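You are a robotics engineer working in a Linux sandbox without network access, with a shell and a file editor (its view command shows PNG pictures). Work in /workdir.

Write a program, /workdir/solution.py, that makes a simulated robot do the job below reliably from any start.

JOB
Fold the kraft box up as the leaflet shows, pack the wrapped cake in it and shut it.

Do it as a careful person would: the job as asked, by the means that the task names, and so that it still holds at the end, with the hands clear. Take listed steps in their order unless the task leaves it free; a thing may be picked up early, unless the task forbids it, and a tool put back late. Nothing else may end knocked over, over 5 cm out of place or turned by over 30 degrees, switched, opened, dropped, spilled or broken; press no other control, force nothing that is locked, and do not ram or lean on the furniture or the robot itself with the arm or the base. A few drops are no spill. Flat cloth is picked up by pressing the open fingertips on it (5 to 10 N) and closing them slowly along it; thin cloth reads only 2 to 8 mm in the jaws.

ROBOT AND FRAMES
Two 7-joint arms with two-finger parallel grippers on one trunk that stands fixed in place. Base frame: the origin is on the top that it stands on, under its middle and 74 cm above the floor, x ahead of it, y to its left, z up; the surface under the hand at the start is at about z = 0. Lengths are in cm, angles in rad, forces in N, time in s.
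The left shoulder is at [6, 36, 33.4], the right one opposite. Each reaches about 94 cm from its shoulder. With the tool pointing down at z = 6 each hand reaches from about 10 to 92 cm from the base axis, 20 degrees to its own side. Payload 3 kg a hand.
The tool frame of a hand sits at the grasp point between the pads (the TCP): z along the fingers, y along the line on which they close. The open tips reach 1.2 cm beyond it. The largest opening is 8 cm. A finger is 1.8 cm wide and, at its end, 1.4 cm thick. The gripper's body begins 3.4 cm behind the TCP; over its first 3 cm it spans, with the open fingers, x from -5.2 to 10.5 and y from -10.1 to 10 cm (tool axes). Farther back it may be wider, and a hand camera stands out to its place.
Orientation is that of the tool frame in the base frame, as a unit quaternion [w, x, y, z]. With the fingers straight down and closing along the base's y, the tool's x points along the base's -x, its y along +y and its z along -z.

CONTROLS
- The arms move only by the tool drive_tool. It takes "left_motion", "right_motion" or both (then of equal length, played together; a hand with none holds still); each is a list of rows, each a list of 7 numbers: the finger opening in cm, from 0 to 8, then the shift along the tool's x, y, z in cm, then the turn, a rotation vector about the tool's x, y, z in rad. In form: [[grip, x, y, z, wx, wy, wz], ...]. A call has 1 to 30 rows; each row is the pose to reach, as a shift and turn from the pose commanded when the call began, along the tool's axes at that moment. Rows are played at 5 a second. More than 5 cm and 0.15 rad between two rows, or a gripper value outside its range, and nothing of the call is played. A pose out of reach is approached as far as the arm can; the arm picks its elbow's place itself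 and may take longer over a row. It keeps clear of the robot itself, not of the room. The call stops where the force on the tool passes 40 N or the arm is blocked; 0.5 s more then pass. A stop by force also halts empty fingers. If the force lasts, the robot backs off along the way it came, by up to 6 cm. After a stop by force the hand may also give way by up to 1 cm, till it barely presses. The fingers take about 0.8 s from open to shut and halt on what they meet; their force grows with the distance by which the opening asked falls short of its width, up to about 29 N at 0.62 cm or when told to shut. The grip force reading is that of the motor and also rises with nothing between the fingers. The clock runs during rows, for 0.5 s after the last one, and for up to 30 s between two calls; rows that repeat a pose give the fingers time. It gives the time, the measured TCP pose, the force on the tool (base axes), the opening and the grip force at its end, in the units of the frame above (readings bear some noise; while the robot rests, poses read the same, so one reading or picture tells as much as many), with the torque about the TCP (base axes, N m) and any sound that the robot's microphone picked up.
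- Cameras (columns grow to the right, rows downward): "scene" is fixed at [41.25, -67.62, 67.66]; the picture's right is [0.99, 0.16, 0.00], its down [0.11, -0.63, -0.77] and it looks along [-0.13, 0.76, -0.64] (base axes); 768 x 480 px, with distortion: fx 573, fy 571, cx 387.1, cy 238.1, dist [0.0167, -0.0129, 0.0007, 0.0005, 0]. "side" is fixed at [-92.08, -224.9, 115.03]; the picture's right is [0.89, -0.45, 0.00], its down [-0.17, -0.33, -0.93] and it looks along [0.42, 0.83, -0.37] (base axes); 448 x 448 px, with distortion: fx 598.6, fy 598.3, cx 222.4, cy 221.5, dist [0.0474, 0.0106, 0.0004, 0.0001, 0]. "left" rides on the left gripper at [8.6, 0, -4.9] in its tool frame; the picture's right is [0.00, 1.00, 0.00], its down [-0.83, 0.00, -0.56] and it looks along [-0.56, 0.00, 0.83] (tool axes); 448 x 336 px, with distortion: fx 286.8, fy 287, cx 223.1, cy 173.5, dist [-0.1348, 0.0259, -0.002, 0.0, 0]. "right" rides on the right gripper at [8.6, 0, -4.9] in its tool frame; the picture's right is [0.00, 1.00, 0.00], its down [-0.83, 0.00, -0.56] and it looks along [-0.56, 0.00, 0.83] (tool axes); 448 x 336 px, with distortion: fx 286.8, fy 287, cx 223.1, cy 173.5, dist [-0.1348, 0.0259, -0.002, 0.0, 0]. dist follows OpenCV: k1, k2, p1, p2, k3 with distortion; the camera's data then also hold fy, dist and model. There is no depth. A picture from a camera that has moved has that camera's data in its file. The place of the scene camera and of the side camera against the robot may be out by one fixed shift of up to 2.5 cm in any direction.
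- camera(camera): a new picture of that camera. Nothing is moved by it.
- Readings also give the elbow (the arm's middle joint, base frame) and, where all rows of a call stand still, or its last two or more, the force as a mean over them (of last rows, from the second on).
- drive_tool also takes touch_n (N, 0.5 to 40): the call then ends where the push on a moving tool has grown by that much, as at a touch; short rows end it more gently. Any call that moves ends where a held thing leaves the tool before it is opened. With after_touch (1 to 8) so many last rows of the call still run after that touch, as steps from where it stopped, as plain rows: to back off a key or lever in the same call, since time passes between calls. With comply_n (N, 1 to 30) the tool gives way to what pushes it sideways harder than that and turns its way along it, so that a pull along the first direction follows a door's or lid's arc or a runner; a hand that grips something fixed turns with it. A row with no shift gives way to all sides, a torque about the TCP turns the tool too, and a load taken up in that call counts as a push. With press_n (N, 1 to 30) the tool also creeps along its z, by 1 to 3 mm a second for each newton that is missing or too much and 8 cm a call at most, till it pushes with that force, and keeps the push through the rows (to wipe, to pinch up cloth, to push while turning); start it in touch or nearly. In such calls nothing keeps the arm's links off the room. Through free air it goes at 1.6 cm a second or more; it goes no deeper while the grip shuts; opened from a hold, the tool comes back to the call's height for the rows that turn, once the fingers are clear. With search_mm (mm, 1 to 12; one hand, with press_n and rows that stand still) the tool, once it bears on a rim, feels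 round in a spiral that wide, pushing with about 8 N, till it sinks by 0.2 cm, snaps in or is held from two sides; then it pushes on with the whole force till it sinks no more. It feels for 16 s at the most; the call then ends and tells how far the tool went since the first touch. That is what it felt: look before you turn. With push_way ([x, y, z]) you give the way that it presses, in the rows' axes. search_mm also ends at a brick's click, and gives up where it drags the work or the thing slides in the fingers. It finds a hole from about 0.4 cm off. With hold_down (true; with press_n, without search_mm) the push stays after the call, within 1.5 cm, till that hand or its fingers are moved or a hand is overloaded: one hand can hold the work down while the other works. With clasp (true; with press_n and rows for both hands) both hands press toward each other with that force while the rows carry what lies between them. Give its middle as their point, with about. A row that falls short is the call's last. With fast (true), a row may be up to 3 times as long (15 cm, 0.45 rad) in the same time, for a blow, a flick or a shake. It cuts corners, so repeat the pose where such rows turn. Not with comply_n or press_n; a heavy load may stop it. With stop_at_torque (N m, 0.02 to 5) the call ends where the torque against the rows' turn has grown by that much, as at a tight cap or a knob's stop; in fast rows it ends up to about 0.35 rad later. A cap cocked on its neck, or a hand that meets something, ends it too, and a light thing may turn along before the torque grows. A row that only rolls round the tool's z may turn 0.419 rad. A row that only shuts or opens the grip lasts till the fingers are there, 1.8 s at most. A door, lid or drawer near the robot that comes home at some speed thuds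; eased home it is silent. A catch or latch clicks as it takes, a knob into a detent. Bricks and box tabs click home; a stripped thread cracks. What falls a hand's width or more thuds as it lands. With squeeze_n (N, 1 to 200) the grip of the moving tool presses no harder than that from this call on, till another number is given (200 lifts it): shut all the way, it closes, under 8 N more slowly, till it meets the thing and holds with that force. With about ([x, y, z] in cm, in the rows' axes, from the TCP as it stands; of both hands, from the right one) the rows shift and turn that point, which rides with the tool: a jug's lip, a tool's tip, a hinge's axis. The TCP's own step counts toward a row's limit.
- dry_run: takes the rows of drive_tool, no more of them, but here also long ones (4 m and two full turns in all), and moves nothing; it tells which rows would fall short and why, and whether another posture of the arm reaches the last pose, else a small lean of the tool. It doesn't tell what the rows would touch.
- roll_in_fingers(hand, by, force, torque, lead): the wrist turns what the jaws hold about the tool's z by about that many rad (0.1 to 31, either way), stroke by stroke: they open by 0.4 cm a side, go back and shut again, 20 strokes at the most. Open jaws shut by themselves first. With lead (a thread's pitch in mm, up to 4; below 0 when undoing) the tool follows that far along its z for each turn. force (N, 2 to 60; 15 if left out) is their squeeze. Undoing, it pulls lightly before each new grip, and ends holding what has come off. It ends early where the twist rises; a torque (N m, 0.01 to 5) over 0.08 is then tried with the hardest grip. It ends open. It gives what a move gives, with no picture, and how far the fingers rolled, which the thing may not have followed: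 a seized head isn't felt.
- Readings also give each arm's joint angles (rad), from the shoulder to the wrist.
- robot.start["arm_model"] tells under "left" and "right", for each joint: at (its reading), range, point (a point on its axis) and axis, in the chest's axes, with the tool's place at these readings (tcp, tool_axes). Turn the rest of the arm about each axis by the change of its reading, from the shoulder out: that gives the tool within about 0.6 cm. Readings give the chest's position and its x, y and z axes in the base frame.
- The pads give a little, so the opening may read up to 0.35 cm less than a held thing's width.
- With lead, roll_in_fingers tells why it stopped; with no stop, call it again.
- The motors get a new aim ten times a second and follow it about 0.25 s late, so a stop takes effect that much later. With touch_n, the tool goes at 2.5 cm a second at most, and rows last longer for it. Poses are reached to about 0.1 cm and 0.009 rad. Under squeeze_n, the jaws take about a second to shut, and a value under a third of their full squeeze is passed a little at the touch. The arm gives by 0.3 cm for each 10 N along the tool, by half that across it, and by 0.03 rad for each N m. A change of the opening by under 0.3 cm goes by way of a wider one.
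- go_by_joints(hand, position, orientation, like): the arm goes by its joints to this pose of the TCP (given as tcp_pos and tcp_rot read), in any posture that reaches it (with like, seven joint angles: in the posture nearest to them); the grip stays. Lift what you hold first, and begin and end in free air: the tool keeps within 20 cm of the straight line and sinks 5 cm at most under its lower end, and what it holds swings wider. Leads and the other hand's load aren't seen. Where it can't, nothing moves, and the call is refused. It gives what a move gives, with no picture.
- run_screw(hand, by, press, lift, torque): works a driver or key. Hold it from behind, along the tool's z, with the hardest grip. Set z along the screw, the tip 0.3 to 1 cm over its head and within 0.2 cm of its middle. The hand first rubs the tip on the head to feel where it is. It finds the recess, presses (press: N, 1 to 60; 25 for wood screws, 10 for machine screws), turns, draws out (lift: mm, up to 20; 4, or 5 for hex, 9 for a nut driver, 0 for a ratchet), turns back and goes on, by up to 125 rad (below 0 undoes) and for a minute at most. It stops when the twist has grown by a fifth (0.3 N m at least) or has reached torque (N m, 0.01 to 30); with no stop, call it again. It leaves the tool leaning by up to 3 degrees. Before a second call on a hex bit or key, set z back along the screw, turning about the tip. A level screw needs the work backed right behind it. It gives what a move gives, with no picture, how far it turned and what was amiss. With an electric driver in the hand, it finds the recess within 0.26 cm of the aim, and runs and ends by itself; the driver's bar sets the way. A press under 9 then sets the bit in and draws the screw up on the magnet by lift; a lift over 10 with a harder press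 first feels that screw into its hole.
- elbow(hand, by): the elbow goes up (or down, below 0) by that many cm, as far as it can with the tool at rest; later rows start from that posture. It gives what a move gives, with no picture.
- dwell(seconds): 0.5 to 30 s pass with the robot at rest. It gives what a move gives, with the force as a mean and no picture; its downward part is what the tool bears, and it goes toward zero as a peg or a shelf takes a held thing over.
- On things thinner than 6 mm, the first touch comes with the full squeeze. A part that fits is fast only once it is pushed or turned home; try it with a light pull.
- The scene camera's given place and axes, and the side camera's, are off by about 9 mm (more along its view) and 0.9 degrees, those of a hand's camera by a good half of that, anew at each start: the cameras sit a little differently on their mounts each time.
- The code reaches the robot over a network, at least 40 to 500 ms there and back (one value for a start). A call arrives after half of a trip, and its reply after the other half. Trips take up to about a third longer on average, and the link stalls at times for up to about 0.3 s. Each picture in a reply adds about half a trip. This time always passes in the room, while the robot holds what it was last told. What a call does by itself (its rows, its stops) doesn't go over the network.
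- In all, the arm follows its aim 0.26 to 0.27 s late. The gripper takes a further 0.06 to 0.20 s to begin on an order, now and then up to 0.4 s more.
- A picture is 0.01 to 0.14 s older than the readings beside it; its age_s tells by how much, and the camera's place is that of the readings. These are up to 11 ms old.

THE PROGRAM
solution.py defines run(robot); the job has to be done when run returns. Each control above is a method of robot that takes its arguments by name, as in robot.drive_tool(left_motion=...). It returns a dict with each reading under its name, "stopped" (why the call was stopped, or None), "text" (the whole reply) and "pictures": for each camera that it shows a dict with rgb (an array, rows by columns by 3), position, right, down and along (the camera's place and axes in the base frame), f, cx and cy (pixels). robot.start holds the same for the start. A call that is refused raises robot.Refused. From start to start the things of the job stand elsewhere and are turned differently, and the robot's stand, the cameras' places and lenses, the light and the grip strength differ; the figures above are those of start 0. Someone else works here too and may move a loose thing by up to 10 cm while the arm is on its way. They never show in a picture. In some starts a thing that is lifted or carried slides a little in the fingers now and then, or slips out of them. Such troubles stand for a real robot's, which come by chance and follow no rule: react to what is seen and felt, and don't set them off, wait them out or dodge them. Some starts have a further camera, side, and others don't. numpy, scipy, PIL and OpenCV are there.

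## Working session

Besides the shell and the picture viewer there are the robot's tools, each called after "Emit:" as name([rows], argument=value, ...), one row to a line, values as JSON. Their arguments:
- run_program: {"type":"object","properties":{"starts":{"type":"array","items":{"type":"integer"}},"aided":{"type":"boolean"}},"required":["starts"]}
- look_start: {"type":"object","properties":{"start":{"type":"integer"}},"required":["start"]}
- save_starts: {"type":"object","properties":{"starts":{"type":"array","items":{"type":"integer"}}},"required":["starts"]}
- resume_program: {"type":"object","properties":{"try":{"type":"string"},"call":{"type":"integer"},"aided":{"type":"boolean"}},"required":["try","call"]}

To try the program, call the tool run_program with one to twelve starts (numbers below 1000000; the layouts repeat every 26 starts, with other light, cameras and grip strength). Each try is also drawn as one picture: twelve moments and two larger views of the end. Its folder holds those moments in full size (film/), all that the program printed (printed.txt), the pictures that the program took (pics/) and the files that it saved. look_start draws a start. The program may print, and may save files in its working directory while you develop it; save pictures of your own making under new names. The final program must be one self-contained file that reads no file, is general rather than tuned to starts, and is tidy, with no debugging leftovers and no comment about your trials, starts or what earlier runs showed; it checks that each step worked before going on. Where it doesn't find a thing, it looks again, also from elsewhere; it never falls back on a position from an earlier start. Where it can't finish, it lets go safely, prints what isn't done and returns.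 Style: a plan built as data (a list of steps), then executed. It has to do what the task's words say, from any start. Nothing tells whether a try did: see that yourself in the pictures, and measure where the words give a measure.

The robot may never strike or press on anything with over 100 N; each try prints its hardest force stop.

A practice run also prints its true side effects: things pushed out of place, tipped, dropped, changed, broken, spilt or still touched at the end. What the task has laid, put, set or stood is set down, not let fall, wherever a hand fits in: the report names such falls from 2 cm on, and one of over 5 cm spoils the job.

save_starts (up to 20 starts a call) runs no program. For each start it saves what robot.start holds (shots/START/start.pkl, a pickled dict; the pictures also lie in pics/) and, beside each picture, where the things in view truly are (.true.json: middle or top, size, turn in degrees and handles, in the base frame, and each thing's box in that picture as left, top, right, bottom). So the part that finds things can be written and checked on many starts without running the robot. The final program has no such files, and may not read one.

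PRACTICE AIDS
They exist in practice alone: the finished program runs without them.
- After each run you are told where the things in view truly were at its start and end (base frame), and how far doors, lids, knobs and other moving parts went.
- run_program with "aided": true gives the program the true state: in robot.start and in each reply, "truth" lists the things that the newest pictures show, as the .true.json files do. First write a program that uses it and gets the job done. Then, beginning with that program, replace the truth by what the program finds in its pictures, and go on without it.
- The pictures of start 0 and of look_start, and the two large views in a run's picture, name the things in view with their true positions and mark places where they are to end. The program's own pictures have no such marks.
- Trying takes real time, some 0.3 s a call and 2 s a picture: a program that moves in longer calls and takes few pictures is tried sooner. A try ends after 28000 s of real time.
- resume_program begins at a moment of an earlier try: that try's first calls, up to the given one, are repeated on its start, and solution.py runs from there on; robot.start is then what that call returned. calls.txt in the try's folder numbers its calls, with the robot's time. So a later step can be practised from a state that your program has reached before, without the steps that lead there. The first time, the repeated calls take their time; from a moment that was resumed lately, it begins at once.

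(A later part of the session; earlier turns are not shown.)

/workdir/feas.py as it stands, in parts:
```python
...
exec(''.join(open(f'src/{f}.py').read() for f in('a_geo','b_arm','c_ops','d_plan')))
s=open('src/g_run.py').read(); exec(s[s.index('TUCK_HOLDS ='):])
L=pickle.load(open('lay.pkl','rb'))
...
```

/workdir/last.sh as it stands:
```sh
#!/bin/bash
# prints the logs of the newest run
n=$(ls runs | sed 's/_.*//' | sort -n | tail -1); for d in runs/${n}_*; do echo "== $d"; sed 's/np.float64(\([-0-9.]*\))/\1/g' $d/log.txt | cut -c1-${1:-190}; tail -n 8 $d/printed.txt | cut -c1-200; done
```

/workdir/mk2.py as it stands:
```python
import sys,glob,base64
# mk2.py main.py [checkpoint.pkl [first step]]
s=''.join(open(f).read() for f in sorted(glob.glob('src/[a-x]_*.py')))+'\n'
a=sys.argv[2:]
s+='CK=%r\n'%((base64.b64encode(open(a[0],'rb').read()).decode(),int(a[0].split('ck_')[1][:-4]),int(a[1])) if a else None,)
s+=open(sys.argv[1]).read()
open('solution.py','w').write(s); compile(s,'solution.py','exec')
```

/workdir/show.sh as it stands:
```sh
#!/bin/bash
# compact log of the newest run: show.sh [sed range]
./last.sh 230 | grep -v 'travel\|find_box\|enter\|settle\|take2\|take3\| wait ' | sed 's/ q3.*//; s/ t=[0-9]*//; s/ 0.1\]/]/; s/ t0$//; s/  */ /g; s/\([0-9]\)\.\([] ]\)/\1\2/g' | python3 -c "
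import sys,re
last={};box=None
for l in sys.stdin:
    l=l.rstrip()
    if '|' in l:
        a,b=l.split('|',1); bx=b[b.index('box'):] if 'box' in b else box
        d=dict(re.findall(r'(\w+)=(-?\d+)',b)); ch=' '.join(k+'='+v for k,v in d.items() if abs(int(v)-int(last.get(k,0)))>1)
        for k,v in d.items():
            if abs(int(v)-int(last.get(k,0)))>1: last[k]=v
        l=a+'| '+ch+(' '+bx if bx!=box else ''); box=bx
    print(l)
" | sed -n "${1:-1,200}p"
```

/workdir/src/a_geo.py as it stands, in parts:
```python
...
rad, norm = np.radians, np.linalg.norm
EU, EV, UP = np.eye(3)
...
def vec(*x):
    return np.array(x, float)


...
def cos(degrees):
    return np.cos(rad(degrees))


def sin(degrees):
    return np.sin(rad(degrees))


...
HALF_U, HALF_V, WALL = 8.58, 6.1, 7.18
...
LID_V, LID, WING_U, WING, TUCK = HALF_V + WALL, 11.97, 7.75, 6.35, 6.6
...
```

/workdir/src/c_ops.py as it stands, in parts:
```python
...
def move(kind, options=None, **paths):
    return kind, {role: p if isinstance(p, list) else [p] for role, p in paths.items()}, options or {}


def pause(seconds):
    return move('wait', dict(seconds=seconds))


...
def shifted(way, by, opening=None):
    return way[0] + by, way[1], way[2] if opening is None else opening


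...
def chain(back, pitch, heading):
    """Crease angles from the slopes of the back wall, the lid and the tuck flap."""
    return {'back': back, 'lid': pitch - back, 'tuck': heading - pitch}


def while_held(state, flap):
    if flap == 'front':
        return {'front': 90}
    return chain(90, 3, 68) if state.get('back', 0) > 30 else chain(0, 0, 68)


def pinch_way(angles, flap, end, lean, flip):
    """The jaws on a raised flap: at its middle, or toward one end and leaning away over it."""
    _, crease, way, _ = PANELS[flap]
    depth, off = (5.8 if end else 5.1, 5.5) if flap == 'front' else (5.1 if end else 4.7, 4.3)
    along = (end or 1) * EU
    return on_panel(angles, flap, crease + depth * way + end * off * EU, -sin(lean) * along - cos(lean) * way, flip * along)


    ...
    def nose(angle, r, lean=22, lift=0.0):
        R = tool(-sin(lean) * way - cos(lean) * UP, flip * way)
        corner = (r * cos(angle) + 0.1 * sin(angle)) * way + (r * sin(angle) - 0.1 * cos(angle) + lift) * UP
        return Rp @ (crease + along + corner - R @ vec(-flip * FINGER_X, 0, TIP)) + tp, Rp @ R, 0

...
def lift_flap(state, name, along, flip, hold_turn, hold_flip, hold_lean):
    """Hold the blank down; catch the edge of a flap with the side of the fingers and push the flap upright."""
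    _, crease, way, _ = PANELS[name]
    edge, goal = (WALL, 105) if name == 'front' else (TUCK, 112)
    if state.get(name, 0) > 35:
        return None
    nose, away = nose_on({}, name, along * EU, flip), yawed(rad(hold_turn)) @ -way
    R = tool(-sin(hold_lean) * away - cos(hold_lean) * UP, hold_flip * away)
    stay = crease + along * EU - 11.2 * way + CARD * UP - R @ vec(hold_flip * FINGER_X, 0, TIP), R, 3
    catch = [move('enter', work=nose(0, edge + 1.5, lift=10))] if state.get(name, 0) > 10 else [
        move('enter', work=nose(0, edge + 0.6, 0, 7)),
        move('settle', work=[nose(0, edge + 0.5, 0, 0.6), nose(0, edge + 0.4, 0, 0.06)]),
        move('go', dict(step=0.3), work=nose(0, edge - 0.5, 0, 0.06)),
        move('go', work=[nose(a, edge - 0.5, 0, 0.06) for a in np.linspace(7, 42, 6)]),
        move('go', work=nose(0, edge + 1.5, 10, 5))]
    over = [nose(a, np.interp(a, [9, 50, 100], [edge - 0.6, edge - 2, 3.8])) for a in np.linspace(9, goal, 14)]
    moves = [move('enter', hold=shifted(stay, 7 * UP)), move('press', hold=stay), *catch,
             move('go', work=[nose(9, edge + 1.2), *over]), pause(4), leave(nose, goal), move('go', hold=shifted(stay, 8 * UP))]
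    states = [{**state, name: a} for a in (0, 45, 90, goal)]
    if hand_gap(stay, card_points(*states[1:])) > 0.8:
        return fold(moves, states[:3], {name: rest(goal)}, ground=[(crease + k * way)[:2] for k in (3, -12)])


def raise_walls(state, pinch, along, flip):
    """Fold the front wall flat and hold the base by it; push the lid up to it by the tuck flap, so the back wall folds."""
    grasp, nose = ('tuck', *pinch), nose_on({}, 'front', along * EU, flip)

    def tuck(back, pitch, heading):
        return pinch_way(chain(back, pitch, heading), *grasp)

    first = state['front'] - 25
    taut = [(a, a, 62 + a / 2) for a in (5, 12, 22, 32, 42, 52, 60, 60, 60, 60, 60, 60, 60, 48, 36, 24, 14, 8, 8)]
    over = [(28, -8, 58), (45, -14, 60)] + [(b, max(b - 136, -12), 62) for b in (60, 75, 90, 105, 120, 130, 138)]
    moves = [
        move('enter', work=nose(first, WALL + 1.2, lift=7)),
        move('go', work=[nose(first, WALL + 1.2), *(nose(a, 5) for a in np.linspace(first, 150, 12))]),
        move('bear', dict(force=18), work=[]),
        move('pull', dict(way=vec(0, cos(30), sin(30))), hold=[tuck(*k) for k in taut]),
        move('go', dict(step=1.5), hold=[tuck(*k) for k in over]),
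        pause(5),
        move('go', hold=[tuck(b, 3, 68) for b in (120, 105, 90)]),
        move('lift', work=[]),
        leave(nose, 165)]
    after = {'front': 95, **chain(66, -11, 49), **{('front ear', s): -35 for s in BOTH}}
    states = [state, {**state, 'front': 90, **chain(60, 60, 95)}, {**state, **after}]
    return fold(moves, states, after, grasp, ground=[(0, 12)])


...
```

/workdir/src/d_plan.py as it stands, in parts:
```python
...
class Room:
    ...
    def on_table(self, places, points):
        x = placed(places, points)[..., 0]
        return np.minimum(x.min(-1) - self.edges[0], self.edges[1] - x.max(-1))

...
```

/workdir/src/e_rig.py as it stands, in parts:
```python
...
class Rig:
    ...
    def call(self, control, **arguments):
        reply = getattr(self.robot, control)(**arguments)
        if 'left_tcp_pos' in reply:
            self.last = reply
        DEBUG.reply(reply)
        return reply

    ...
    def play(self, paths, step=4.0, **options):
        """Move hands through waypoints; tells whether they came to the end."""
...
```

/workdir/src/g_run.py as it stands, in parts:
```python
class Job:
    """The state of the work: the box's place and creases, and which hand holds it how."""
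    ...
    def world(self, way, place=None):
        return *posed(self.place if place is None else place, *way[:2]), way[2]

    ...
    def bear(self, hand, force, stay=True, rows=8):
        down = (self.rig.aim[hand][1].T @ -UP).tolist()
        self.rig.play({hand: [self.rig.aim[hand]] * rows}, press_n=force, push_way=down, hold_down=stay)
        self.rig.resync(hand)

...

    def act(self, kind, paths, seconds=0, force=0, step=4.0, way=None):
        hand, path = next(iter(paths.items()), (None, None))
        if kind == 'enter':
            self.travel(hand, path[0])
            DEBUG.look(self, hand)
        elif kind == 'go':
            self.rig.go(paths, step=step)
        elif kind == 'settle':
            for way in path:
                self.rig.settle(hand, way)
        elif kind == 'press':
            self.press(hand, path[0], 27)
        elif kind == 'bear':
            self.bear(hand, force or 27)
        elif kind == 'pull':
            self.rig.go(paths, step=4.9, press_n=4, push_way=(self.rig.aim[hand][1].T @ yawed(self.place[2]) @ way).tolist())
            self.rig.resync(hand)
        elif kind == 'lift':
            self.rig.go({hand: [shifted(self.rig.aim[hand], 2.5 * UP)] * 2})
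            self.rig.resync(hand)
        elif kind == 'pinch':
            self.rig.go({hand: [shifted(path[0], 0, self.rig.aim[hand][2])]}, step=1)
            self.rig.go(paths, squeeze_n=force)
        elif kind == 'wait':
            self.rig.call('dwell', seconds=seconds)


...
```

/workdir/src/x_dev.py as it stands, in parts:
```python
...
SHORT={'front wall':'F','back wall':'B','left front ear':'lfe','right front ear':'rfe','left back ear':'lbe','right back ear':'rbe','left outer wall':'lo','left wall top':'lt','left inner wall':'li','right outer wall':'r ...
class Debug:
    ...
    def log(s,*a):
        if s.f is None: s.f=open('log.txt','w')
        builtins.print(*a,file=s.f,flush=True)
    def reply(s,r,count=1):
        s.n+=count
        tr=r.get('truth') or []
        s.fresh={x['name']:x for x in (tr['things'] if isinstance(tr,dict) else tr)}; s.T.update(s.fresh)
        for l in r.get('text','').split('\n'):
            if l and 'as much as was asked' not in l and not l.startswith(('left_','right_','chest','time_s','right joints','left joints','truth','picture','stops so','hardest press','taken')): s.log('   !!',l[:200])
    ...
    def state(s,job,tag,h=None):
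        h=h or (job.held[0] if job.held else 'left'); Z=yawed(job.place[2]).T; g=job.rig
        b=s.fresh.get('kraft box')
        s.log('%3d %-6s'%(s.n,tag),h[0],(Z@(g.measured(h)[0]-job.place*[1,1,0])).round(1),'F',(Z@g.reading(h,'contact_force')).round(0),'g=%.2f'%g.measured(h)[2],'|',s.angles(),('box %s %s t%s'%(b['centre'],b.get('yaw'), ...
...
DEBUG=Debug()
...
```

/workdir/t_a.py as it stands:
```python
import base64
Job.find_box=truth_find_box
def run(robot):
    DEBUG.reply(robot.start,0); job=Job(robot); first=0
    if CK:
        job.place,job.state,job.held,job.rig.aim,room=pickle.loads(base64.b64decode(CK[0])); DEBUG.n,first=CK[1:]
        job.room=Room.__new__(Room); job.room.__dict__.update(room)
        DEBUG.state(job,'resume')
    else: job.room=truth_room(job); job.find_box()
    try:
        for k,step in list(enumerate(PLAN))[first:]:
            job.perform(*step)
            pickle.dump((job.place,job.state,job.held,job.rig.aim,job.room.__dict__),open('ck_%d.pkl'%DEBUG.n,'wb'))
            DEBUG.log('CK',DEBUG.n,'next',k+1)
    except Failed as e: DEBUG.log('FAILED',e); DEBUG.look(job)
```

Emit:
resume_program(try="041_start13", call=72, aided=true)

```text
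start 13: the program ran to its end; ended at 196 s after 19 calls; force stops 0; side effects: kraft front is still touched; kraft flap is still touched; kraft right front ear is still touched; picture: runs/042_start13/film.png
truly, at the start (base frame, cm): kraft box middle [13.1, -14.9, 0.1], turned -96.0 degrees; wrapped cake middle [20.2, -59.1, 2.7], turned -130.0 degrees; kraft box inside top [13.5, -14.9, 0.2], turned -96.0 degrees; box leaflet middle [57.1, -17.8, 13.3], turned -106.0 degrees; kraft box tuck flap middle [41.5, -17.7, 0.1], turned to -0.0 degrees (shut 90.0, open 0.0); kraft box left lid wing middle [33.4, -6.4, 0.1], turned to 0.0 degrees (shut 90.0, open 0.0); kraft box lid middle [32.3, -16.8, 0.1], turned to -0.0 degrees (shut 90.0, open 0.0); red t-shirt middle [9.0, -89.3, 1.1]; kraft box right lid wing middle [31.3, -27.2, 0.1], turned to 0.0 degrees (shut 90.0, open 0.0); kraft box left back ear middle [23.7, -4.8, 0.1], turned to 0.0 degrees (shut 90.0, open 0.0); kraft box back wall middle [22.7, -15.8, 0.1], turned to -0.0 degrees (shut 90.0, open 0.0); cake tray middle [20.2, -59.1, 0.6], turned -130.0 degrees; yellow t-shirt middle [30.0, -89.3, 1.1]; kraft box right back ear middle [21.4, -26.8, 0.1], turned to 0.0 degrees (shut 90.0, open 0.0)
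truly, at the end (base frame, cm): kraft box middle [34.0, 15.0, 0.1], turned 7.0 degrees; wrapped cake middle [20.2, -59.1, 2.7], turned -130.0 degrees; kraft box inside top [34.0, 15.4, 0.2], turned 7.0 degrees; kraft box front wall middle [34.4, 12.3, 1.4], turned to 158.1 degrees (shut 90.0, open 0.0); kraft box right front ear middle [44.3, 12.6, 3.5], turned to -57.2 degrees (shut 90.0, open 0.0); kraft box tuck flap middle [31.2, 36.8, 5.4], turned to 137.8 degrees (shut 90.0, open 0.0); kraft box lid middle [31.6, 33.9, 2.4], turned to 8.5 degrees (shut 90.0, open 0.0); kraft box right lid wing middle [42.0, 35.4, 2.4], turned to 0.5 degrees (shut 90.0, open 0.0); kraft box right outer wall middle [46.1, 16.6, 0.1], turned to 0.1 degrees (shut 90.0, open 0.0); kraft box back wall middle [32.8, 24.6, 0.5], turned to 6.2 degrees (shut 90.0, open 0.0); kraft box left front ear middle [24.9, 10.0, 3.6], turned to -60.4 degrees (shut 90.0, open 0.0); kraft box right wall top middle [49.9, 17.1, 0.1], turned to 0.0 degrees (shut 90.0, open 0.0); kraft box right back ear middle [43.8, 25.9, 0.5], turned to 0.3 degrees (shut 90.0, open 0.0); kraft box left lid wing middle [21.2, 32.7, 2.4], turned to 0.1 degrees (shut 90.0, open 0.0); kraft box left outer wall middle [21.9, 13.5, 0.1], turned to 0.1 degrees (shut 90.0, open 0.0); kraft box right inner wall middle [53.7, 17.6, 0.1], turned to -0.0 degrees (shut 90.0, open 0.0)
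truly, parts that move: kraft box tuck flap turns from 90 (shut) to 0 (open) degrees: -0 at the start, -0 to 137.8 on the way, 137.8 at the end; kraft box left lid wing turns from 90 (shut) to 0 (open) degrees: 0 at the start, 0 to 0.2 on the way, 0.1 at the end; kraft box lid turns from 90 (shut) to 0 (open) degrees: -0 at the start, -0 to 8.5 on the way, 8.5 at the end; kraft box right lid wing turns from 90 (shut) to 0 (open) degrees: 0 at the start, 0 to 0.6 on the way, 0.5 at the end; kraft box left back ear turns from 90 (shut) to 0 (open) degrees: 0 at the start, 0 to 0.1 on the way, 0.1 at the end; kraft box back wall turns from 90 (shut) to 0 (open) degrees: -0 at the start, -0.1 to 8 on the way, 6.2 at the end; kraft box right back ear turns from 90 (shut) to 0 (open) degrees: 0 at the start, 0 to 0.3 on the way, 0.3 at the end; kraft box left outer wall turns from 90 (shut) to 0 (open) degrees: -0 at the start, -0.1 to 0.1 on the way, 0.1 at the end
```

```bash
cd /workdir; ./last.sh 220 | tail -n 16
```

```text
   find_box [33.8 14.8  6.9] [34.2 14.7  6.8]
== raise_walls right ((1, 25, -1), 3.5, 1) spare 2.2 [(('left', ('tuck', 1, 25, -1)), array([34., 15.,  7.]))]
   travel right stops 1 score 1.3
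   find_box [33.8 14.8  6.9] [33.8 14.8  6.9]
   travel left stops 1 score 0.2
 79 take1  l [ 4.2 27.7  4.8] F [ 0. -0. -0.] g=0.23 | F=57 T=62 box [33.8, 14.8, 0.1] 7.0 t0 t=173 q3 0.02 0.00 gap 58.0
 84 take3  l [ 4.2 27.2  4.8] F [-1.  0.  2.] g=0.17 | F=57 T=68 box [33.9, 14.8, 0.1] 7.0 t0 t=179 q3 0.02 0.00 gap 57.6
 84 slid   l [ 4.2 27.2  4.8] F [-1.  0.  2.] g=0.17 | F=57 T=68 box [33.9, 14.8, 0.1] 7.0 t0 t=179 q3 0.02 0.00 gap 57.6
   travel right stops 0 score 1.8
 86 enter  r [  3.5 -14.5  12.3] F [-1.  1. -0.] g=0.00 | F=57 T=68 box [33.8, 14.8, 0.1] 7.0 t0 t=182 q3 0.02 0.08 gap 31.6
 87 go     r [ 3.6 -3.3  3.6] F [-0. -8.  3.] g=0.00 | F=144 lfe=-5 rfe=-5 T=70 box [33.9, 15.3, 0.1] 7.0 t0 t=186 q3 0.01 0.11 gap 19.9
 88 bear   r [ 3.6 -3.   3. ] F [-2. -3. 14.] g=0.00 | F=152 lfe=-22 rfe=-22 T=70 box [33.9, 15.3, 0.1] 7.0 t0 t=188 q3 0.01 0.14 gap 19.7
 89 pull   l [ 4.2 27.7  7.6] F [ 1. -7. -1.] g=0.17 | B=8 F=159 lfe=-50 L=1 rfe=-50 T=55 box [33.9, 15.2, 0.1] 7.0 t0 t=192 q3 -0.03 0.14 gap 20.7
   !! stopped in row 14 (left hand): the held thing left the tool; the commanded pose is now the measured one
FAILED a hand was stopped on its way
  ALL B=6 F=158 lfe=-60 L=8 rfe=-57 T=138
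```

```bash
cd /workdir; python3 - <<'E'
s=open('src/c_ops.py').read()
old=s[s.index("    taut = ["):s.index("    moves = [\n        move('enter', work=nose(first")]
new='''    def taut(slope, *angles):
        return move('pull', dict(way=vec(0, cos(slope), sin(slope))), hold=[tuck(a, a, 62 + a / 2) for a in angles])

    over = [(32, 8, 62), (42, -6, 60)] + [(b, max(b - 136, -12), 62) for b in (60, 75, 90, 105, 120, 130, 138)]
'''
s=s.replace(old,new)
s=s.replace("""        move('pull', dict(way=vec(0, cos(30), sin(30))), hold=[tuck(*k) for k in taut]),
""","""        taut(45, 5, *range(15, 76, 10)),
        pause(4),
        taut(40, 75, 64, 53, 42, 31, 22),
""")
s=s.replace("{**state, 'front': 90, **chain(60, 60, 95)}","{**state, 'front': 90, **chain(75, 75, 100)}")
open('src/c_ops.py','w').write(s)
E
python3 mk2.py t_a.py runs/041_start13/ck_72.pkl 2; echo ok
```

```text
ok
```

Emit:
resume_program(try="041_start13", call=72, aided=true)

```text
start 13: the program ran to its end; ended at 198 s after 21 calls; force stops 2, the hardest at 44 N; side effects: kraft flap is still touched; picture: runs/043_start13/film.png
truly, at the start (base frame, cm): kraft box middle [13.1, -14.9, 0.1], turned -96.0 degrees; wrapped cake middle [20.2, -59.1, 2.7], turned -130.0 degrees; kraft box inside top [13.5, -14.9, 0.2], turned -96.0 degrees; box leaflet middle [57.1, -17.8, 13.3], turned -106.0 degrees; kraft box tuck flap middle [41.5, -17.7, 0.1], turned to -0.0 degrees (shut 90.0, open 0.0); kraft box left lid wing middle [33.4, -6.4, 0.1], turned to 0.0 degrees (shut 90.0, open 0.0); kraft box lid middle [32.3, -16.8, 0.1], turned to -0.0 degrees (shut 90.0, open 0.0); red t-shirt middle [9.0, -89.3, 1.1]; kraft box right lid wing middle [31.3, -27.2, 0.1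], turned to 0.0 degrees (shut 90.0, open 0.0); kraft box left back ear middle [23.7, -4.8, 0.1], turned to 0.0 degrees (shut 90.0, open 0.0); kraft box back wall middle [22.7, -15.8, 0.1], turned to -0.0 degrees (shut 90.0, open 0.0); cake tray middle [20.2, -59.1, 0.6], turned -130.0 degrees; yellow t-shirt middle [30.0, -89.3, 1.1]; kraft box right back ear middle [21.4, -26.8, 0.1], turned to 0.0 degrees (shut 90.0, open 0.0)
truly, at the end (base frame, cm): kraft box middle [34.2, 9.8, 0.1], turned 5.0 degrees; wrapped cake middle [20.2, -59.1, 2.7], turned -130.0 degrees; kraft box inside top [34.2, 10.2, 0.2], turned 5.0 degrees; kraft box front wall middle [34.5, 7.2, 1.0], turned to 164.8 degrees (shut 90.0, open 0.0); kraft box right front ear middle [43.9, 7.2, 3.4], turned to -66.2 degrees (shut 90.0, open 0.0); kraft box right outer wall middle [46.4, 10.9, 0.1], turned to 0.0 degrees (shut 90.0, open 0.0); kraft box back wall middle [33.4, 19.5, 0.1], turned to -0.0 degrees (shut 90.0, open 0.0); kraft box lid middle [32.6, 28.5, 2.6], turned to 25.2 degrees (shut 90.0, open 0.0); kraft box right lid wing middle [43.0, 29.4, 2.7], turned to 0.5 degrees (shut 90.0, open 0.0); kraft box right back ear middle [44.4, 20.3, 0.1], turned to 1.0 degrees (shut 90.0, open 0.0); kraft box right wall top middle [50.2, 11.2, 0.1], turned to 0.1 degrees (shut 90.0, open 0.0); kraft box left front ear middle [25.2, 5.6, 3.5], turned to -68.4 degrees (shut 90.0, open 0.0); kraft box right inner wall middle [54.0, 11.5, 0.1], turned to 0.1 degrees (shut 90.0, open 0.0); kraft box left outer wall middle [22.1, 8.7, 0.1], turned to 0.1 degrees (shut 90.0, open 0.0); kraft box left lid wing middle [22.1, 27.6, 2.7], turned to 0.0 degrees (shut 90.0, open 0.0); kraft box left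 back ear middle [22.3, 18.3, 0.1], turned to 0.2 degrees (shut 90.0, open 0.0)
truly, parts that move: kraft box tuck flap turns from 90 (shut) to 0 (open) degrees: -0 at the start, -0 to 68.1 on the way, 55.1 at the end; kraft box left lid wing turns from 90 (shut) to 0 (open) degrees: 0 at the start, 0 to 0.2 on the way, 0 at the end; kraft box lid turns from 90 (shut) to 0 (open) degrees: -0 at the start, -0.1 to 32.2 on the way, 25.2 at the end; kraft box right lid wing turns from 90 (shut) to 0 (open) degrees: 0 at the start, 0 to 0.5 on the way, 0.5 at the end; kraft box left back ear turns from 90 (shut) to 0 (open) degrees: 0 at the start, 0 to 0.2 on the way, 0.2 at the end; kraft box back wall turns from 90 (shut) to 0 (open) degrees: -0 at the start, -0 to 59 on the way, -0 at the end; kraft box right back ear turns from 90 (shut) to 0 (open) degrees: 0 at the start, 0 to 1 on the way, 1 at the end; kraft box front wall turns from 90 (shut) to 0 (open) degrees: 57.3 at the start, 57.1 to 164.8 on the way, 164.8 at the end
```

```bash
cd /workdir; ./show.sh
```

```text
== runs/043_start13
 72 resume l [3.9 4.9 8.8] F [1 0 0] g=3.00 | F=57 box [33.8, 14.8,] 7.0
== raise_walls right ((1, 25, -1), 3.5, 1) spare 2.2 [(('left', ('tuck', 1, 25, -1)), array([34., 15., 7]))]
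 79 take1 l [ 4.3 27.7 4.7] F [1 0 0] g=0.20 | T=62 box [33.7, 14.7,] 7.0
 84 slid l [ 4.3 27.2 4.8] F [ 1 -1 10] g=0.18 | T=67 box [33.8, 14.6,] 7.0
 87 go r [ 3.6 -3.4 3.7] F [ 0 -10 6] g=0.00 | F=145 lfe=-4 rfe=-4 box [34.0, 14.9,] 7.0
 88 bear r [ 3.6 -3.1 3.1] F [-3 -3 15] g=0.00 | F=153 lfe=-24 rfe=-24
 89 pull l [ 4.3 9.9 23.3] F [4 1 2] g=0.18 | B=59 F=157 lfe=-39 L=27 rfe=-39 T=15 box [33.9, 14.9,] 8.0
 !! stopped (right hand): the force on the tool passed its limit at 40 N (the readings are from after the stop); the commanded pose is now the measured one
 91 pull l [ 4.3 24.9 12.1] F [-1 4 1] g=0.18 | B=2 lfe=-50 L=32 rfe=-50 T=39 box [33.9, 15.1,] 7.0
 !! stopped in row 14 (left hand): the force on the tool passed its limit at 44 N (the readings are from after the stop); the commanded pose is now the measured one
FAILED a hand was stopped on its way
 ALL F=164 lfe=-68 L=25 rbe=1 rfe=-65 T=55
```

```bash
cd /workdir; ./last.sh 220 | tail -n 9; cat runs/043_start13/printed.txt | tail; tail -n 5 runs/043_start13/calls.txt
```

```text
 87 go     r [ 3.6 -3.4  3.7] F [  0. -10.   6.] g=0.00 | F=145 lfe=-4 rfe=-4 T=68 box [34.0, 14.9, 0.1] 7.0 t0 t=186 q3 0.01 0.11 gap 19.9
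 88 bear   r [ 3.6 -3.1  3.1] F [-3. -3. 15.] g=0.00 | F=153 lfe=-24 rfe=-24 T=68 box [34.0, 14.9, 0.1] 7.0 t0 t=188 q3 0.01 0.14 gap 19.7
 89 pull   l [ 4.3  9.9 23.3] F [4. 1. 2.] g=0.18 | B=59 F=157 lfe=-39 L=27 rfe=-39 T=15 box [33.9, 14.9, 0.1] 8.0 t0 t=190 q3 0.38 0.15 gap 6.6
   !! stopped (right hand): the force on the tool passed its limit at 40 N (the readings are from after the stop); the commanded pose is now the measured one
 90 wait   r [ 3.6 -2.7  2.8] F [-3. -0.  4.] g=0.05 | B=59 F=158 lfe=-55 L=28 rfe=-54 T=14 box [33.8, 15.1, 0.1] 8.0 t0 t=193 q3 0.38 0.14 gap 6.4
 91 pull   l [ 4.3 24.9 12.1] F [-1.  4.  1.] g=0.18 | B=2 F=158 lfe=-50 L=32 rfe=-50 T=39 box [33.9, 15.1, 0.1] 7.0 t0 t=194 q3 0.00 0.14 gap 18.3
   !! stopped in row 14 (left hand): the force on the tool passed its limit at 44 N (the readings are from after the stop); the commanded pose is now the measured one
FAILED a hand was stopped on its way
  ALL F=164 lfe=-68 L=25 rbe=1 rfe=-65 T=55
89 189.9 s drive_tool
90 192.7 s dwell
91 194.4 s drive_tool
92 197.6 s drive_tool
93 197.7 s camera
```

View /workdir/runs/043_start13/film.png

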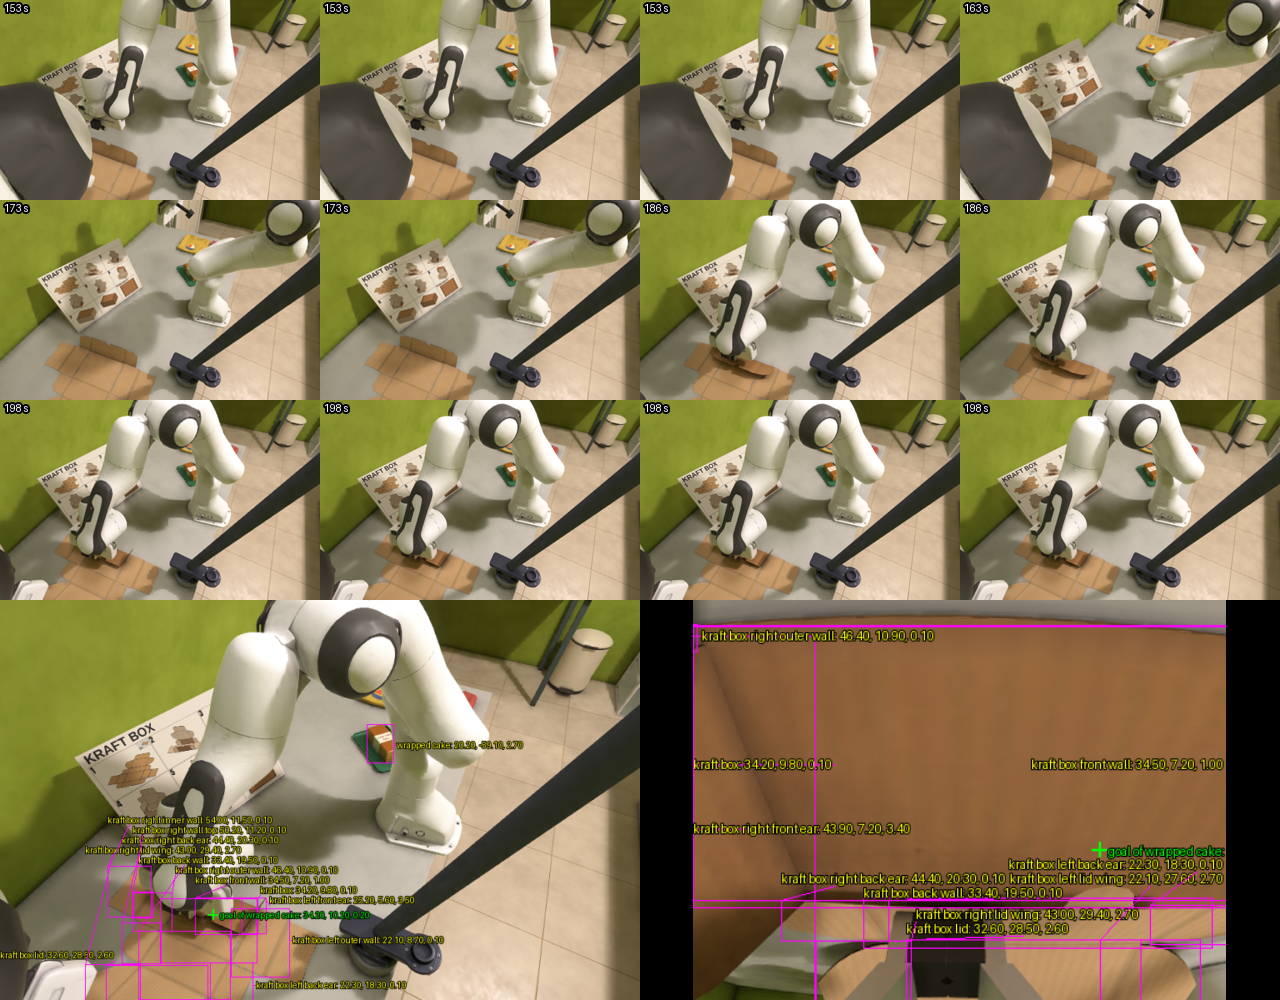

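```bash
cd /workdir; python3 - <<'E'
s=open('src/c_ops.py').read()
old=s[s.index("    def taut(slope"):s.index("        move('go', hold=[tuck(b, 3, 68) for b in (120, 105, 90)]),")]
new='''    def on_table(back, heading):
        return shifted(tuck(back, -np.degrees(np.arcsin(WALL / LID * sin(back))), heading), -0.1 * UP)

    over = [(60, -20, 62)] + [(b, max(b - 136, -12), 62) for b in (75, 90, 105, 120, 130, 138)]
    moves = [
        move('enter', work=nose(first, WALL + 1.2, lift=7)),
        move('go', work=[nose(first, WALL + 1.2), *(nose(a, 5) for a in np.linspace(first, 150, 12))]),
        move('bear', dict(force=15), work=[]),
        move('go', hold=[on_table(*k) for k in ((0, 90), (0, 60), (10, 58), (18, 58), (26, 58), (35, 58), (45, 58))]),
        move('go', dict(step=1.5), hold=[tuck(*k) for k in over]),
        pause(5),
'''
s=s.replace(old,new)
s=s.replace("{**state, 'front': 90, **chain(75, 75, 100)}","{**state, 'front': 90, **chain(90, 3, 68)}")
s=s.replace("else chain(0, 0, 68)","else chain(0, 0, 100)")
s=s.replace("else (TUCK, 112)","else (TUCK, 158)")
s=s.replace("for a in np.linspace(9, goal, 14)]","for a in np.linspace(9, goal, goal // 7)]")
open('src/c_ops.py','w').write(s)
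s=open('src/g_run.py').read()
s=s.replace("self.bear(hand, force or 27)","self.bear(hand, force, False)")
old=s[s.index("        elif kind == 'pull':"):s.index("        elif kind == 'lift':")]
s=s.replace(old,'').replace(", step=4.0, way=None)",", step=4.0)")
open('src/g_run.py','w').write(s)
E
(python3 feas.py 3 13 8 0 &  python3 feas.py 3 2 5 9; wait)
```

```text
== 2 [ 11.3 -17.8] 115.0
lift_flap  right [ 21. -14. 115.] spare 0.3 ('front', 4, 1, 50, 1, 10) [('l0', 0, 0, 9)] 0+2s
== 13 [ 13.1 -14.9] -96.0
lift_flap  right [  5.  -7. -96.] spare 0.3 ('tuck', -4, 1, 50, -1, 25) [('r0', 19, 270, 9)] 0+3s
lift_flap NONE 1849
raise_walls left  [ 23.   0. 175.] spare 0.4 ((-1, 25, -1), -3.5, 1) [('lf', 0, 0, 1, 22), ('rt', -1, 25, -1, 44)] 6+2s
lift_flap  left  [ 23.  -1. -56.] spare 1.4 ('front', 4, -1, -50, 1, 25) [('rt', -1, 25, -1, 16)] 3+10s
== 5 [13.3 17. ] 72.0
lift_flap  right [19.  5. 72.] spare 2.2 ('front', 4, 1, 50, -1, 25) [('r0', 0, 180, 10)] 0+2s
raise_walls right [25.  1.  4.] spare 1.7 ((1, 25, -1), 3.5, 1) [('lt', 1, 25, -1, 13)] 2+3s
lift_flap  right [  11.   13. -138.] spare 0.0 ('tuck', -4, 1, 50, -1, 25) [('rf', 0, 0, -1, 32)] 1+6s
== 8 [18.6 23.5] 94.0
lift_flap  right [21. 16. 94.] spare 2.5 ('front', -4, 1, 50, -1, 25) [('l0', -9.5, 0, 7)] 0+2s
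raise_walls right [23.  3.  2.] spare 1.2 ((1, 25, -1), 3.5, 1) [('lt', 1, 25, -1, 37)] 2+3s
== 9 [18.1  8.8] -59.0
lift_flap  left  [ 22.  31. -59.] spare 1.5 ('tuck', 0, 1, 0, 1, 25) [('l0', 19, 180, 16)] 0+3s
lift_flap  right [  23.   18. -156.] spare 0.3 ('tuck', -4, 1, 50, -1, 25) [('lf', -1, 30, 1, 25)] 2+9s
lift_flap  right [32. 31. 11.] spare 2.2 ('front', 4, 1, 0, 1, 25) [('lt', 1, 25, -1, 18)] 1+4s
raise_walls left  [ 27.   2. 174.] spare 2.0 ((-1, 25, -1), -3.5, 1) [('rt', -1, 25, -1, 14)] 2+4s
raise_walls right [34. 31. 11.] spare 2.2 ((1, 25, -1), -3.5, 1) [('lt', 1, 25, -1, 3)] 1+3s
== 0 [13.4 13. ] -93.0
lift_flap  right [  5.  13. -93.] spare 0.3 ('tuck', 0, 1, 50, -1, 25) [('r0', 19, 270, 7)] 0+2s
lift_flap  left  [ 23.   5. -43.] spare 1.1 ('front', 4, -1, -50, 1, 25) [('rt', -1, 25, -1, 21)] 1+5s
raise_walls right [25. -1.  7.] spare 1.6 ((1, 25, -1), 3.5, 1) [('lt', 1, 25, -1, 12)] 1+3s
```

```bash
cd /workdir; python3 - <<'E'
s=open('src/c_ops.py').read()
s=s.replace("else chain(0, 0, 100)","else chain(0, 0, 68)")
s=s.replace("else (TUCK, 158)","else (TUCK, 112)")
s=s.replace("""    over = [(60, -20, 62)]""","""    def hook(angle):
        return shifted(tuck(0, 0, 90), vec(0, 3.5 * cos(angle) - 3.4, 3.5 * sin(angle) - 3.5), 7)

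    over = [(60, -20, 62)]""")
s=s.replace("""        move('go', hold=[on_table(*k) for k in ((0, 90), (0, 60),""","""        move('go', hold=[tuck(0, 0, 90), shifted(tuck(0, 0, 90), 0, 3), *map(hook, (90, 100, 112, 124, 136, 148, 158))]),
        pause(4),
        move('go', hold=[hook(135), hook(110), shifted(tuck(0, 0, 90), 0, 4)]),
        move('pinch', dict(force=200), hold=tuck(0, 0, 90)),
        move('go', hold=[on_table(*k) for k in ((0, 60),""")
open('src/c_ops.py','w').write(s)
E
python3 mk2.py t_a.py runs/041_start13/ck_72.pkl 2; echo ok
```

```text
ok
```

Emit:
resume_program(try="041_start13", call=72, aided=true)

```text
start 13: the program ran to its end; ended at 203 s after 24 calls; force stops 1, the hardest at 40 N; side effects: kraft front is still touched; kraft flap is still touched; kraft right front ear is still touched; picture: runs/044_start13/film.png
truly, at the start (base frame, cm): kraft box middle [13.1, -14.9, 0.1], turned -96.0 degrees; wrapped cake middle [20.2, -59.1, 2.7], turned -130.0 degrees; kraft box inside top [13.5, -14.9, 0.2], turned -96.0 degrees; box leaflet middle [57.1, -17.8, 13.3], turned -106.0 degrees; kraft box tuck flap middle [41.5, -17.7, 0.1], turned to -0.0 degrees (shut 90.0, open 0.0); kraft box left lid wing middle [33.4, -6.4, 0.1], turned to 0.0 degrees (shut 90.0, open 0.0); kraft box lid middle [32.3, -16.8, 0.1], turned to -0.0 degrees (shut 90.0, open 0.0); red t-shirt middle [9.0, -89.3, 1.1]; kraft box right lid wing middle [31.3, -27.2, 0.1], turned to 0.0 degrees (shut 90.0, open 0.0); kraft box left back ear middle [23.7, -4.8, 0.1], turned to 0.0 degrees (shut 90.0, open 0.0); kraft box back wall middle [22.7, -15.8, 0.1], turned to -0.0 degrees (shut 90.0, open 0.0); cake tray middle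 [20.2, -59.1, 0.6], turned -130.0 degrees; yellow t-shirt middle [30.0, -89.3, 1.1]; kraft box right back ear middle [21.4, -26.8, 0.1], turned to 0.0 degrees (shut 90.0, open 0.0)
truly, at the end (base frame, cm): kraft box middle [34.1, 11.2, 0.1], turned 5.0 degrees; wrapped cake middle [20.2, -59.1, 2.7], turned -130.0 degrees; kraft box inside top [34.1, 11.6, 0.2], turned 5.0 degrees; kraft box front wall middle [34.4, 8.4, 1.4], turned to 158.9 degrees (shut 90.0, open 0.0); kraft box right front ear middle [44.2, 8.4, 3.5], turned to -57.7 degrees (shut 90.0, open 0.0); kraft box right outer wall middle [46.3, 12.4, 0.1], turned to 0.1 degrees (shut 90.0, open 0.0); kraft box lid middle [32.4, 29.8, 2.7], turned to 25.8 degrees (shut 90.0, open 0.0); kraft box back wall middle [33.2, 20.9, 0.1], turned to 0.0 degrees (shut 90.0, open 0.0); kraft box right lid wing middle [42.8, 30.9, 2.8], turned to 0.5 degrees (shut 90.0, open 0.0); kraft box right wall top middle [50.1, 12.7, 0.1], turned to 0.0 degrees (shut 90.0, open 0.0); kraft box right back ear middle [44.3, 21.8, 0.1], turned to 0.5 degrees (shut 90.0, open 0.0); kraft box left front ear middle [24.7, 6.6, 3.5], turned to -58.3 degrees (shut 90.0, open 0.0); kraft box right inner wall middle [53.8, 13.1, 0.1], turned to 0.0 degrees (shut 90.0, open 0.0); kraft box left outer wall middle [22.0, 10.1, 0.1], turned to 0.0 degrees (shut 90.0, open 0.0); kraft box left lid wing middle [21.9, 28.9, 2.8], turned to 0.2 degrees (shut 90.0, open 0.0); kraft box left back ear middle [22.2, 19.7, 0.1], turned to 0.1 degrees (shut 90.0, open 0.0)
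truly, parts that move: kraft box tuck flap turns from 90 (shut) to 0 (open) degrees: -0 at the start, -0 to 159.1 on the way, 46.2 at the end; kraft box left lid wing turns from 90 (shut) to 0 (open) degrees: 0 at the start, 0 to 0.2 on the way, 0.2 at the end; kraft box lid turns from 90 (shut) to 0 (open) degrees: -0 at the start, -0.3 to 25.8 on the way, 25.8 at the end; kraft box right lid wing turns from 90 (shut) to 0 (open) degrees: 0 at the start, 0 to 0.5 on the way, 0.5 at the end; kraft box left back ear turns from 90 (shut) to 0 (open) degrees: 0 at the start, 0 to 0.1 on the way, 0.1 at the end; kraft box back wall turns from 90 (shut) to 0 (open) degrees: -0 at the start, -0 to 0.1 on the way, 0 at the end; kraft box right back ear turns from 90 (shut) to 0 (open) degrees: 0 at the start, 0 to 0.5 on the way, 0.5 at the end; kraft box front wall turns from 90 (shut) to 0 (open) degrees: 57.3 at the start, 57 to 159.3 on the way, 158.9 at the end
```

```bash
cd /workdir; ./show.sh
```

```text
== runs/044_start13
 72 resume l [3.9 4.9 8.8] F [1 0 0] g=3.00 | F=57 box [33.8, 14.8,] 7.0
== raise_walls right ((1, 25, -1), 3.5, 1) spare 2.2 [(('left', ('tuck', 1, 25, -1)), array([34., 15., 7]))]
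 79 take1 l [ 4.3 27.7 4.8] F [-0 1 0] g=0.17 | T=62
 84 slid l [ 4.3 27.2 4.8] F [-1 -1 3] g=0.15 | T=67 box [34.0, 14.8,] 7.0
 87 go r [ 3.6 -3.2 3.8] F [-0 -7 6] g=0.00 | F=145 lfe=-4 rfe=-4 box [34.1, 15.0,] 7.0
 88 bear r [ 3.6 -2.9 3.3] F [-2 -2 13] g=0.00 | F=152 lfe=-21 rfe=-21 T=69
 89 go l [ 4.2 18.6 3 ] F [1 1 1] g=6.99 | lfe=-28 rfe=-28 T=159 box [34.1, 15.0,] 8.0
 91 go l [ 4.2 25.3 5 ] F [-0 1 0] g=3.97 | F=154 lfe=-31 rfe=-31 T=92
 93 pinch l [ 4.3 25.4 5 ] F [ 1 3 -0] g=0.18 |  box [34.1, 15.0,] 7.0
 94 go l [ 4.5 25.4 4.8] F [-2 18 19] g=1.03 | F=157 lfe=-40 rfe=-40 T=82 box [34.3, 14.2,] 7.0
 !! stopped in row 7 (right hand): the force on the tool passed its limit at 40 N (the readings are from after the stop); the commanded pose is now the measured one
FAILED a hand was stopped on its way
 ALL F=159 lfe=-58 L=26 rfe=-58 T=46
```

```bash
cd /workdir; cat > t_c.py <<'E'
import base64
def run(robot):
    DEBUG.reply(robot.start,0); job=Job(robot); job.place=vec(33.8,14.8,rad(6.9)); rig=job.rig; grasp=('tuck',1,25,-1)
    def show(tag):
        DEBUG.state(job,tag,'left'); DEBUG.log('     ',{SHORT[n[10:]]:(x['now'],x['pivot'][2]) for n,x in DEBUG.fresh.items() if n[10:] in ('back wall','lid','tuck flap')})
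    def tuck(b,p,h): return job.world(pinch_way(chain(b,p,h),*grasp))
    def on_table(back,heading,dz=-0.1): return shifted(tuck(back,-np.degrees(np.arcsin(WALL/LID*sin(back))),heading),dz*UP)
    rig.aim['left']=tuck(0,0,90); show('start')
    for b,h in ((0,58),(6,58),(10,58),(14,58)):
        rig.play({'left':[on_table(b,h)]}); show('b%d'%b)
    rig.play({'left':[on_table(0,90),on_table(0,115)]}); show('back')
    rig.call('dwell',seconds=3)
    for b,h in ((0,90),(0,55),(10,55),(20,55)):
        rig.play({'left':[on_table(b,h,0)]}); show('b%d'%b)
E
python3 mk2.py t_c.py; sed -n 88,95p runs/044_start13/calls.txt
```

```text
88 187.4 s drive_tool
89 190.5 s drive_tool
90 195.1 s dwell
91 196.5 s drive_tool
92 197.2 s drive_tool
93 198.4 s drive_tool
94 200.8 s drive_tool
95 202.7 s drive_tool
```

Emit:
resume_program(try="044_start13", call=93, aided=true)

```text
start 13: the program ran to its end; ended at 212 s after 10 calls; force stops 0; side effects: kraft front is still touched; kraft flap is still touched; picture: runs/045_start13/film.png
truly, at the start (base frame, cm): kraft box middle [13.1, -14.9, 0.1], turned -96.0 degrees; wrapped cake middle [20.2, -59.1, 2.7], turned -130.0 degrees; kraft box inside top [13.5, -14.9, 0.2], turned -96.0 degrees; box leaflet middle [57.1, -17.8, 13.3], turned -106.0 degrees; kraft box tuck flap middle [41.5, -17.7, 0.1], turned to -0.0 degrees (shut 90.0, open 0.0); kraft box left lid wing middle [33.4, -6.4, 0.1], turned to 0.0 degrees (shut 90.0, open 0.0); kraft box lid middle [32.3, -16.8, 0.1], turned to -0.0 degrees (shut 90.0, open 0.0); red t-shirt middle [9.0, -89.3, 1.1]; kraft box right lid wing middle [31.3, -27.2, 0.1], turned to 0.0 degrees (shut 90.0, open 0.0); kraft box left back ear middle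 [23.7, -4.8, 0.1], turned to 0.0 degrees (shut 90.0, open 0.0); kraft box back wall middle [22.7, -15.8, 0.1], turned to -0.0 degrees (shut 90.0, open 0.0); cake tray middle [20.2, -59.1, 0.6], turned -130.0 degrees; yellow t-shirt middle [30.0, -89.3, 1.1]; kraft box right back ear middle [21.4, -26.8, 0.1], turned to 0.0 degrees (shut 90.0, open 0.0)
truly, at the end (base frame, cm): kraft box middle [34.1, 14.7, 0.1], turned 8.0 degrees; wrapped cake middle [20.2, -59.1, 2.7], turned -130.0 degrees; kraft box inside top [34.1, 15.1, 0.2], turned 8.0 degrees; kraft box front wall middle [34.5, 11.9, 1.5], turned to 157.3 degrees (shut 90.0, open 0.0); kraft box tuck flap middle [30.5, 41.5, 2.9], turned to 57.3 degrees (shut 90.0, open 0.0); kraft box right front ear middle [44.8, 12.4, 3.2], turned to -45.2 degrees (shut 90.0, open 0.0); kraft box right outer wall middle [46.2, 16.3, 0.1], turned to 0.0 degrees (shut 90.0, open 0.0); kraft box lid middle [31.6, 33.8, 0.1], turned to -0.2 degrees (shut 90.0, open 0.0); kraft box right lid wing middle [42.0, 35.3, 0.1], turned to 0.5 degrees (shut 90.0, open 0.0); kraft box back wall middle [32.9, 24.3, 0.1], turned to 0.2 degrees (shut 90.0, open 0.0); kraft box left front ear middle [24.5, 9.7, 3.2], turned to -45.2 degrees (shut 90.0, open 0.0); kraft box right wall top middle [50.0, 16.8, 0.1], turned to 0.0 degrees (shut 90.0, open 0.0); kraft box right back ear middle [43.9, 25.6, 0.1], turned to 0.2 degrees (shut 90.0, open 0.0); kraft box left outer wall middle [22.1, 13.0, 0.1], turned to 0.0 degrees (shut 90.0, open 0.0); kraft box right inner wall middle [53.8, 17.3, 0.1], turned to -0.0 degrees (shut 90.0, open 0.0); kraft box left back ear middle [21.9, 22.6, 0.1], turned to 0.1 degrees (shut 90.0, open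 0.0)
truly, parts that move: kraft box tuck flap turns from 90 (shut) to 0 (open) degrees: -0 at the start, -0 to 159.2 on the way, 57.3 at the end; kraft box left lid wing turns from 90 (shut) to 0 (open) degrees: 0 at the start, 0 to 0.2 on the way, 0.2 at the end; kraft box lid turns from 90 (shut) to 0 (open) degrees: -0 at the start, -0.2 to 0.5 on the way, -0.2 at the end; kraft box right lid wing turns from 90 (shut) to 0 (open) degrees: 0 at the start, 0 to 0.5 on the way, 0.5 at the end; kraft box left back ear turns from 90 (shut) to 0 (open) degrees: 0 at the start, 0 to 0.1 on the way, 0.1 at the end; kraft box back wall turns from 90 (shut) to 0 (open) degrees: -0 at the start, -0 to 0.4 on the way, 0.2 at the end; kraft box right back ear turns from 90 (shut) to 0 (open) degrees: 0 at the start, 0 to 0.2 on the way, 0.2 at the end; kraft box front wall turns from 90 (shut) to 0 (open) degrees: 57.3 at the start, 57.1 to 157.3 on the way, 157.3 at the end
```

```bash
cd /workdir; ./last.sh 150
```

```text
== runs/045_start13
  0 start  l [ 4.2 25.4  5. ] F [1. 3. 0.] g=0.19 | F=155 lfe=-34 rfe=-34 T=91 box [34.2, 15.0, 0.1] 8.0 t0 t=198 q3 -0.02 0.13 gap 15.0
      {'T': (90.7, 0.1), 'L': (-0.0, 0.1), 'B': (0.0, 0.1)}
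  1 b0     l [ 4.3 28.   4.3] F [1. 2. 2.] g=0.19 | F=155 lfe=-36 rfe=-36 T=58 box [34.2, 14.9, 0.1] 8.0 t0 t=199 q3 0.03 0.13 gap 21.8
      {'T': (58.2, 0.1), 'L': (-0.1, 0.1), 'B': (0.1, 0.1)}
  2 b6     l [ 4.3 28.   4.2] F [1. 0. 2.] g=0.19 | F=155 lfe=-37 rfe=-37 T=58 box [34.2, 14.9, 0.1] 8.0 t0 t=200 q3 0.03 0.13 gap 21.8
      {'T': (58.2, 0.1), 'L': (-0.2, 0.1), 'B': (0.1, 0.1)}
  3 b10    l [ 4.2 27.9  4.3] F [2. 3. 1.] g=0.19 | F=155 lfe=-38 rfe=-38 T=59 box [34.1, 14.9, 0.1] 8.0 t0 t=201 q3 0.03 0.13 gap 21.7
      {'T': (58.6, 0.1), 'L': (-0.2, 0.1), 'B': (0.1, 0.1)}
  4 b14    l [ 4.2 27.8  4.3] F [-1.  7.  4.] g=0.19 | F=156 lfe=-39 rfe=-39 T=59 box [34.1, 14.9, 0.1] 8.0 t0 t=202 q3 0.03 0.13 gap 21.6
      {'T': (59.4, 0.1), 'L': (-0.2, 0.1), 'B': (0.1, 0.1)}
  5 back   l [ 4.2 23.2  4.6] F [1. 5. 1.] g=0.19 | F=156 lfe=-41 rfe=-41 T=116 box [34.1, 14.9, 0.1] 8.0 t0 t=204 q3 -0.07 0.13 gap 10.6
      {'T': (115.6, 0.2), 'L': (0.5, 0.1), 'B': (-0.0, 0.1)}
  7 b0     l [ 4.2 25.2  5.2] F [ 1.  3. -0.] g=0.19 | F=157 lfe=-44 rfe=-44 T=90 box [34.1, 14.8, 0.1] 8.0 t0 t=209 q3 -0.03 0.13 gap 14.9
      {'T': (89.8, 0.3), 'L': (0.4, 0.2), 'B': (0.4, 0.1)}
  8 b0     l [ 4.1 28.2  4.2] F [ 1.  0. -0.] g=0.19 | F=157 lfe=-44 rfe=-44 T=55 box [34.1, 14.9, 0.1] 8.0 t0 t=210 q3 0.01 0.13 gap 22.4
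      {'T': (55.2, 0.1), 'L': (-0.2, 0.1), 'B': (0.2, 0.1)}
  9 b10    l [ 4.2 28.1  4.2] F [ 0.  3. -0.] g=0.19 | F=157 lfe=-44 rfe=-44 T=56 box [34.1, 14.9, 0.1] 8.0 t0 t=211 q3 0.01 0.13 gap 22.4
      {'T': (55.6, 0.1), 'L': (-0.2, 0.1), 'B': (0.2, 0.1)}
 10 b20    l [ 4.2 27.8  4.2] F [ 2.  7. -1.] g=0.20 | F=157 lfe=-45 rfe=-45 T=57 box [34.1, 14.7, 0.1] 8.0 t0 t=212 q3 0.02 0.13 gap 22.1
      {'T': (57.3, 0.1), 'L': (-0.2, 0.1), 'B': (0.2, 0.1)}
```

```bash
cd /workdir; python3 - <<'E'
s=open('src/c_ops.py').read()
old=s[s.index("    def on_table(back, heading):"):s.index("        move('go', hold=[tuck(b, 3, 68) for b in (120, 105, 90)]),")]
new='''    def taut(angle):
        return shifted(tuck(angle, angle, 56 + 0.6 * angle), vec(0, 0.7, 0.5 * sin(angle)))

    over = [(b, max(b - 136, -12), 62) for b in (60, 75, 90, 105, 120, 130, 138)]
    moves = [
        move('enter', work=nose(first, WALL + 1.2, lift=7)),
        move('go', work=[nose(first, WALL + 1.2), *(nose(a, 5) for a in np.linspace(first, 150, 12))]),
        move('bear', dict(force=13), work=[]),
        move('go', dict(step=2.5), hold=[taut(a) for a in (3, 3, 3, 10, 20, 30, 40, 50, 60, 70)]),
        pause(4),
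        move('go', dict(step=4.9), hold=[*map(taut, (60, 50, 40, 30, 20, 12)), tuck(27, 1, 58)]),
        move('go', dict(step=1), hold=tuck(45, -12, 60)),
        move('go', dict(step=1.5), hold=[tuck(*k) for k in over]),
        pause(5),
'''
s=s.replace(old,new)
s=s.replace("{**state, 'front': 90, **chain(90, 3, 68)}","{**state, 'front': 90, **chain(70, 70, 98)}")
open('src/c_ops.py','w').write(s)
E
python3 mk2.py t_a.py runs/041_start13/ck_72.pkl 2; echo ok
```

```text
ok
```

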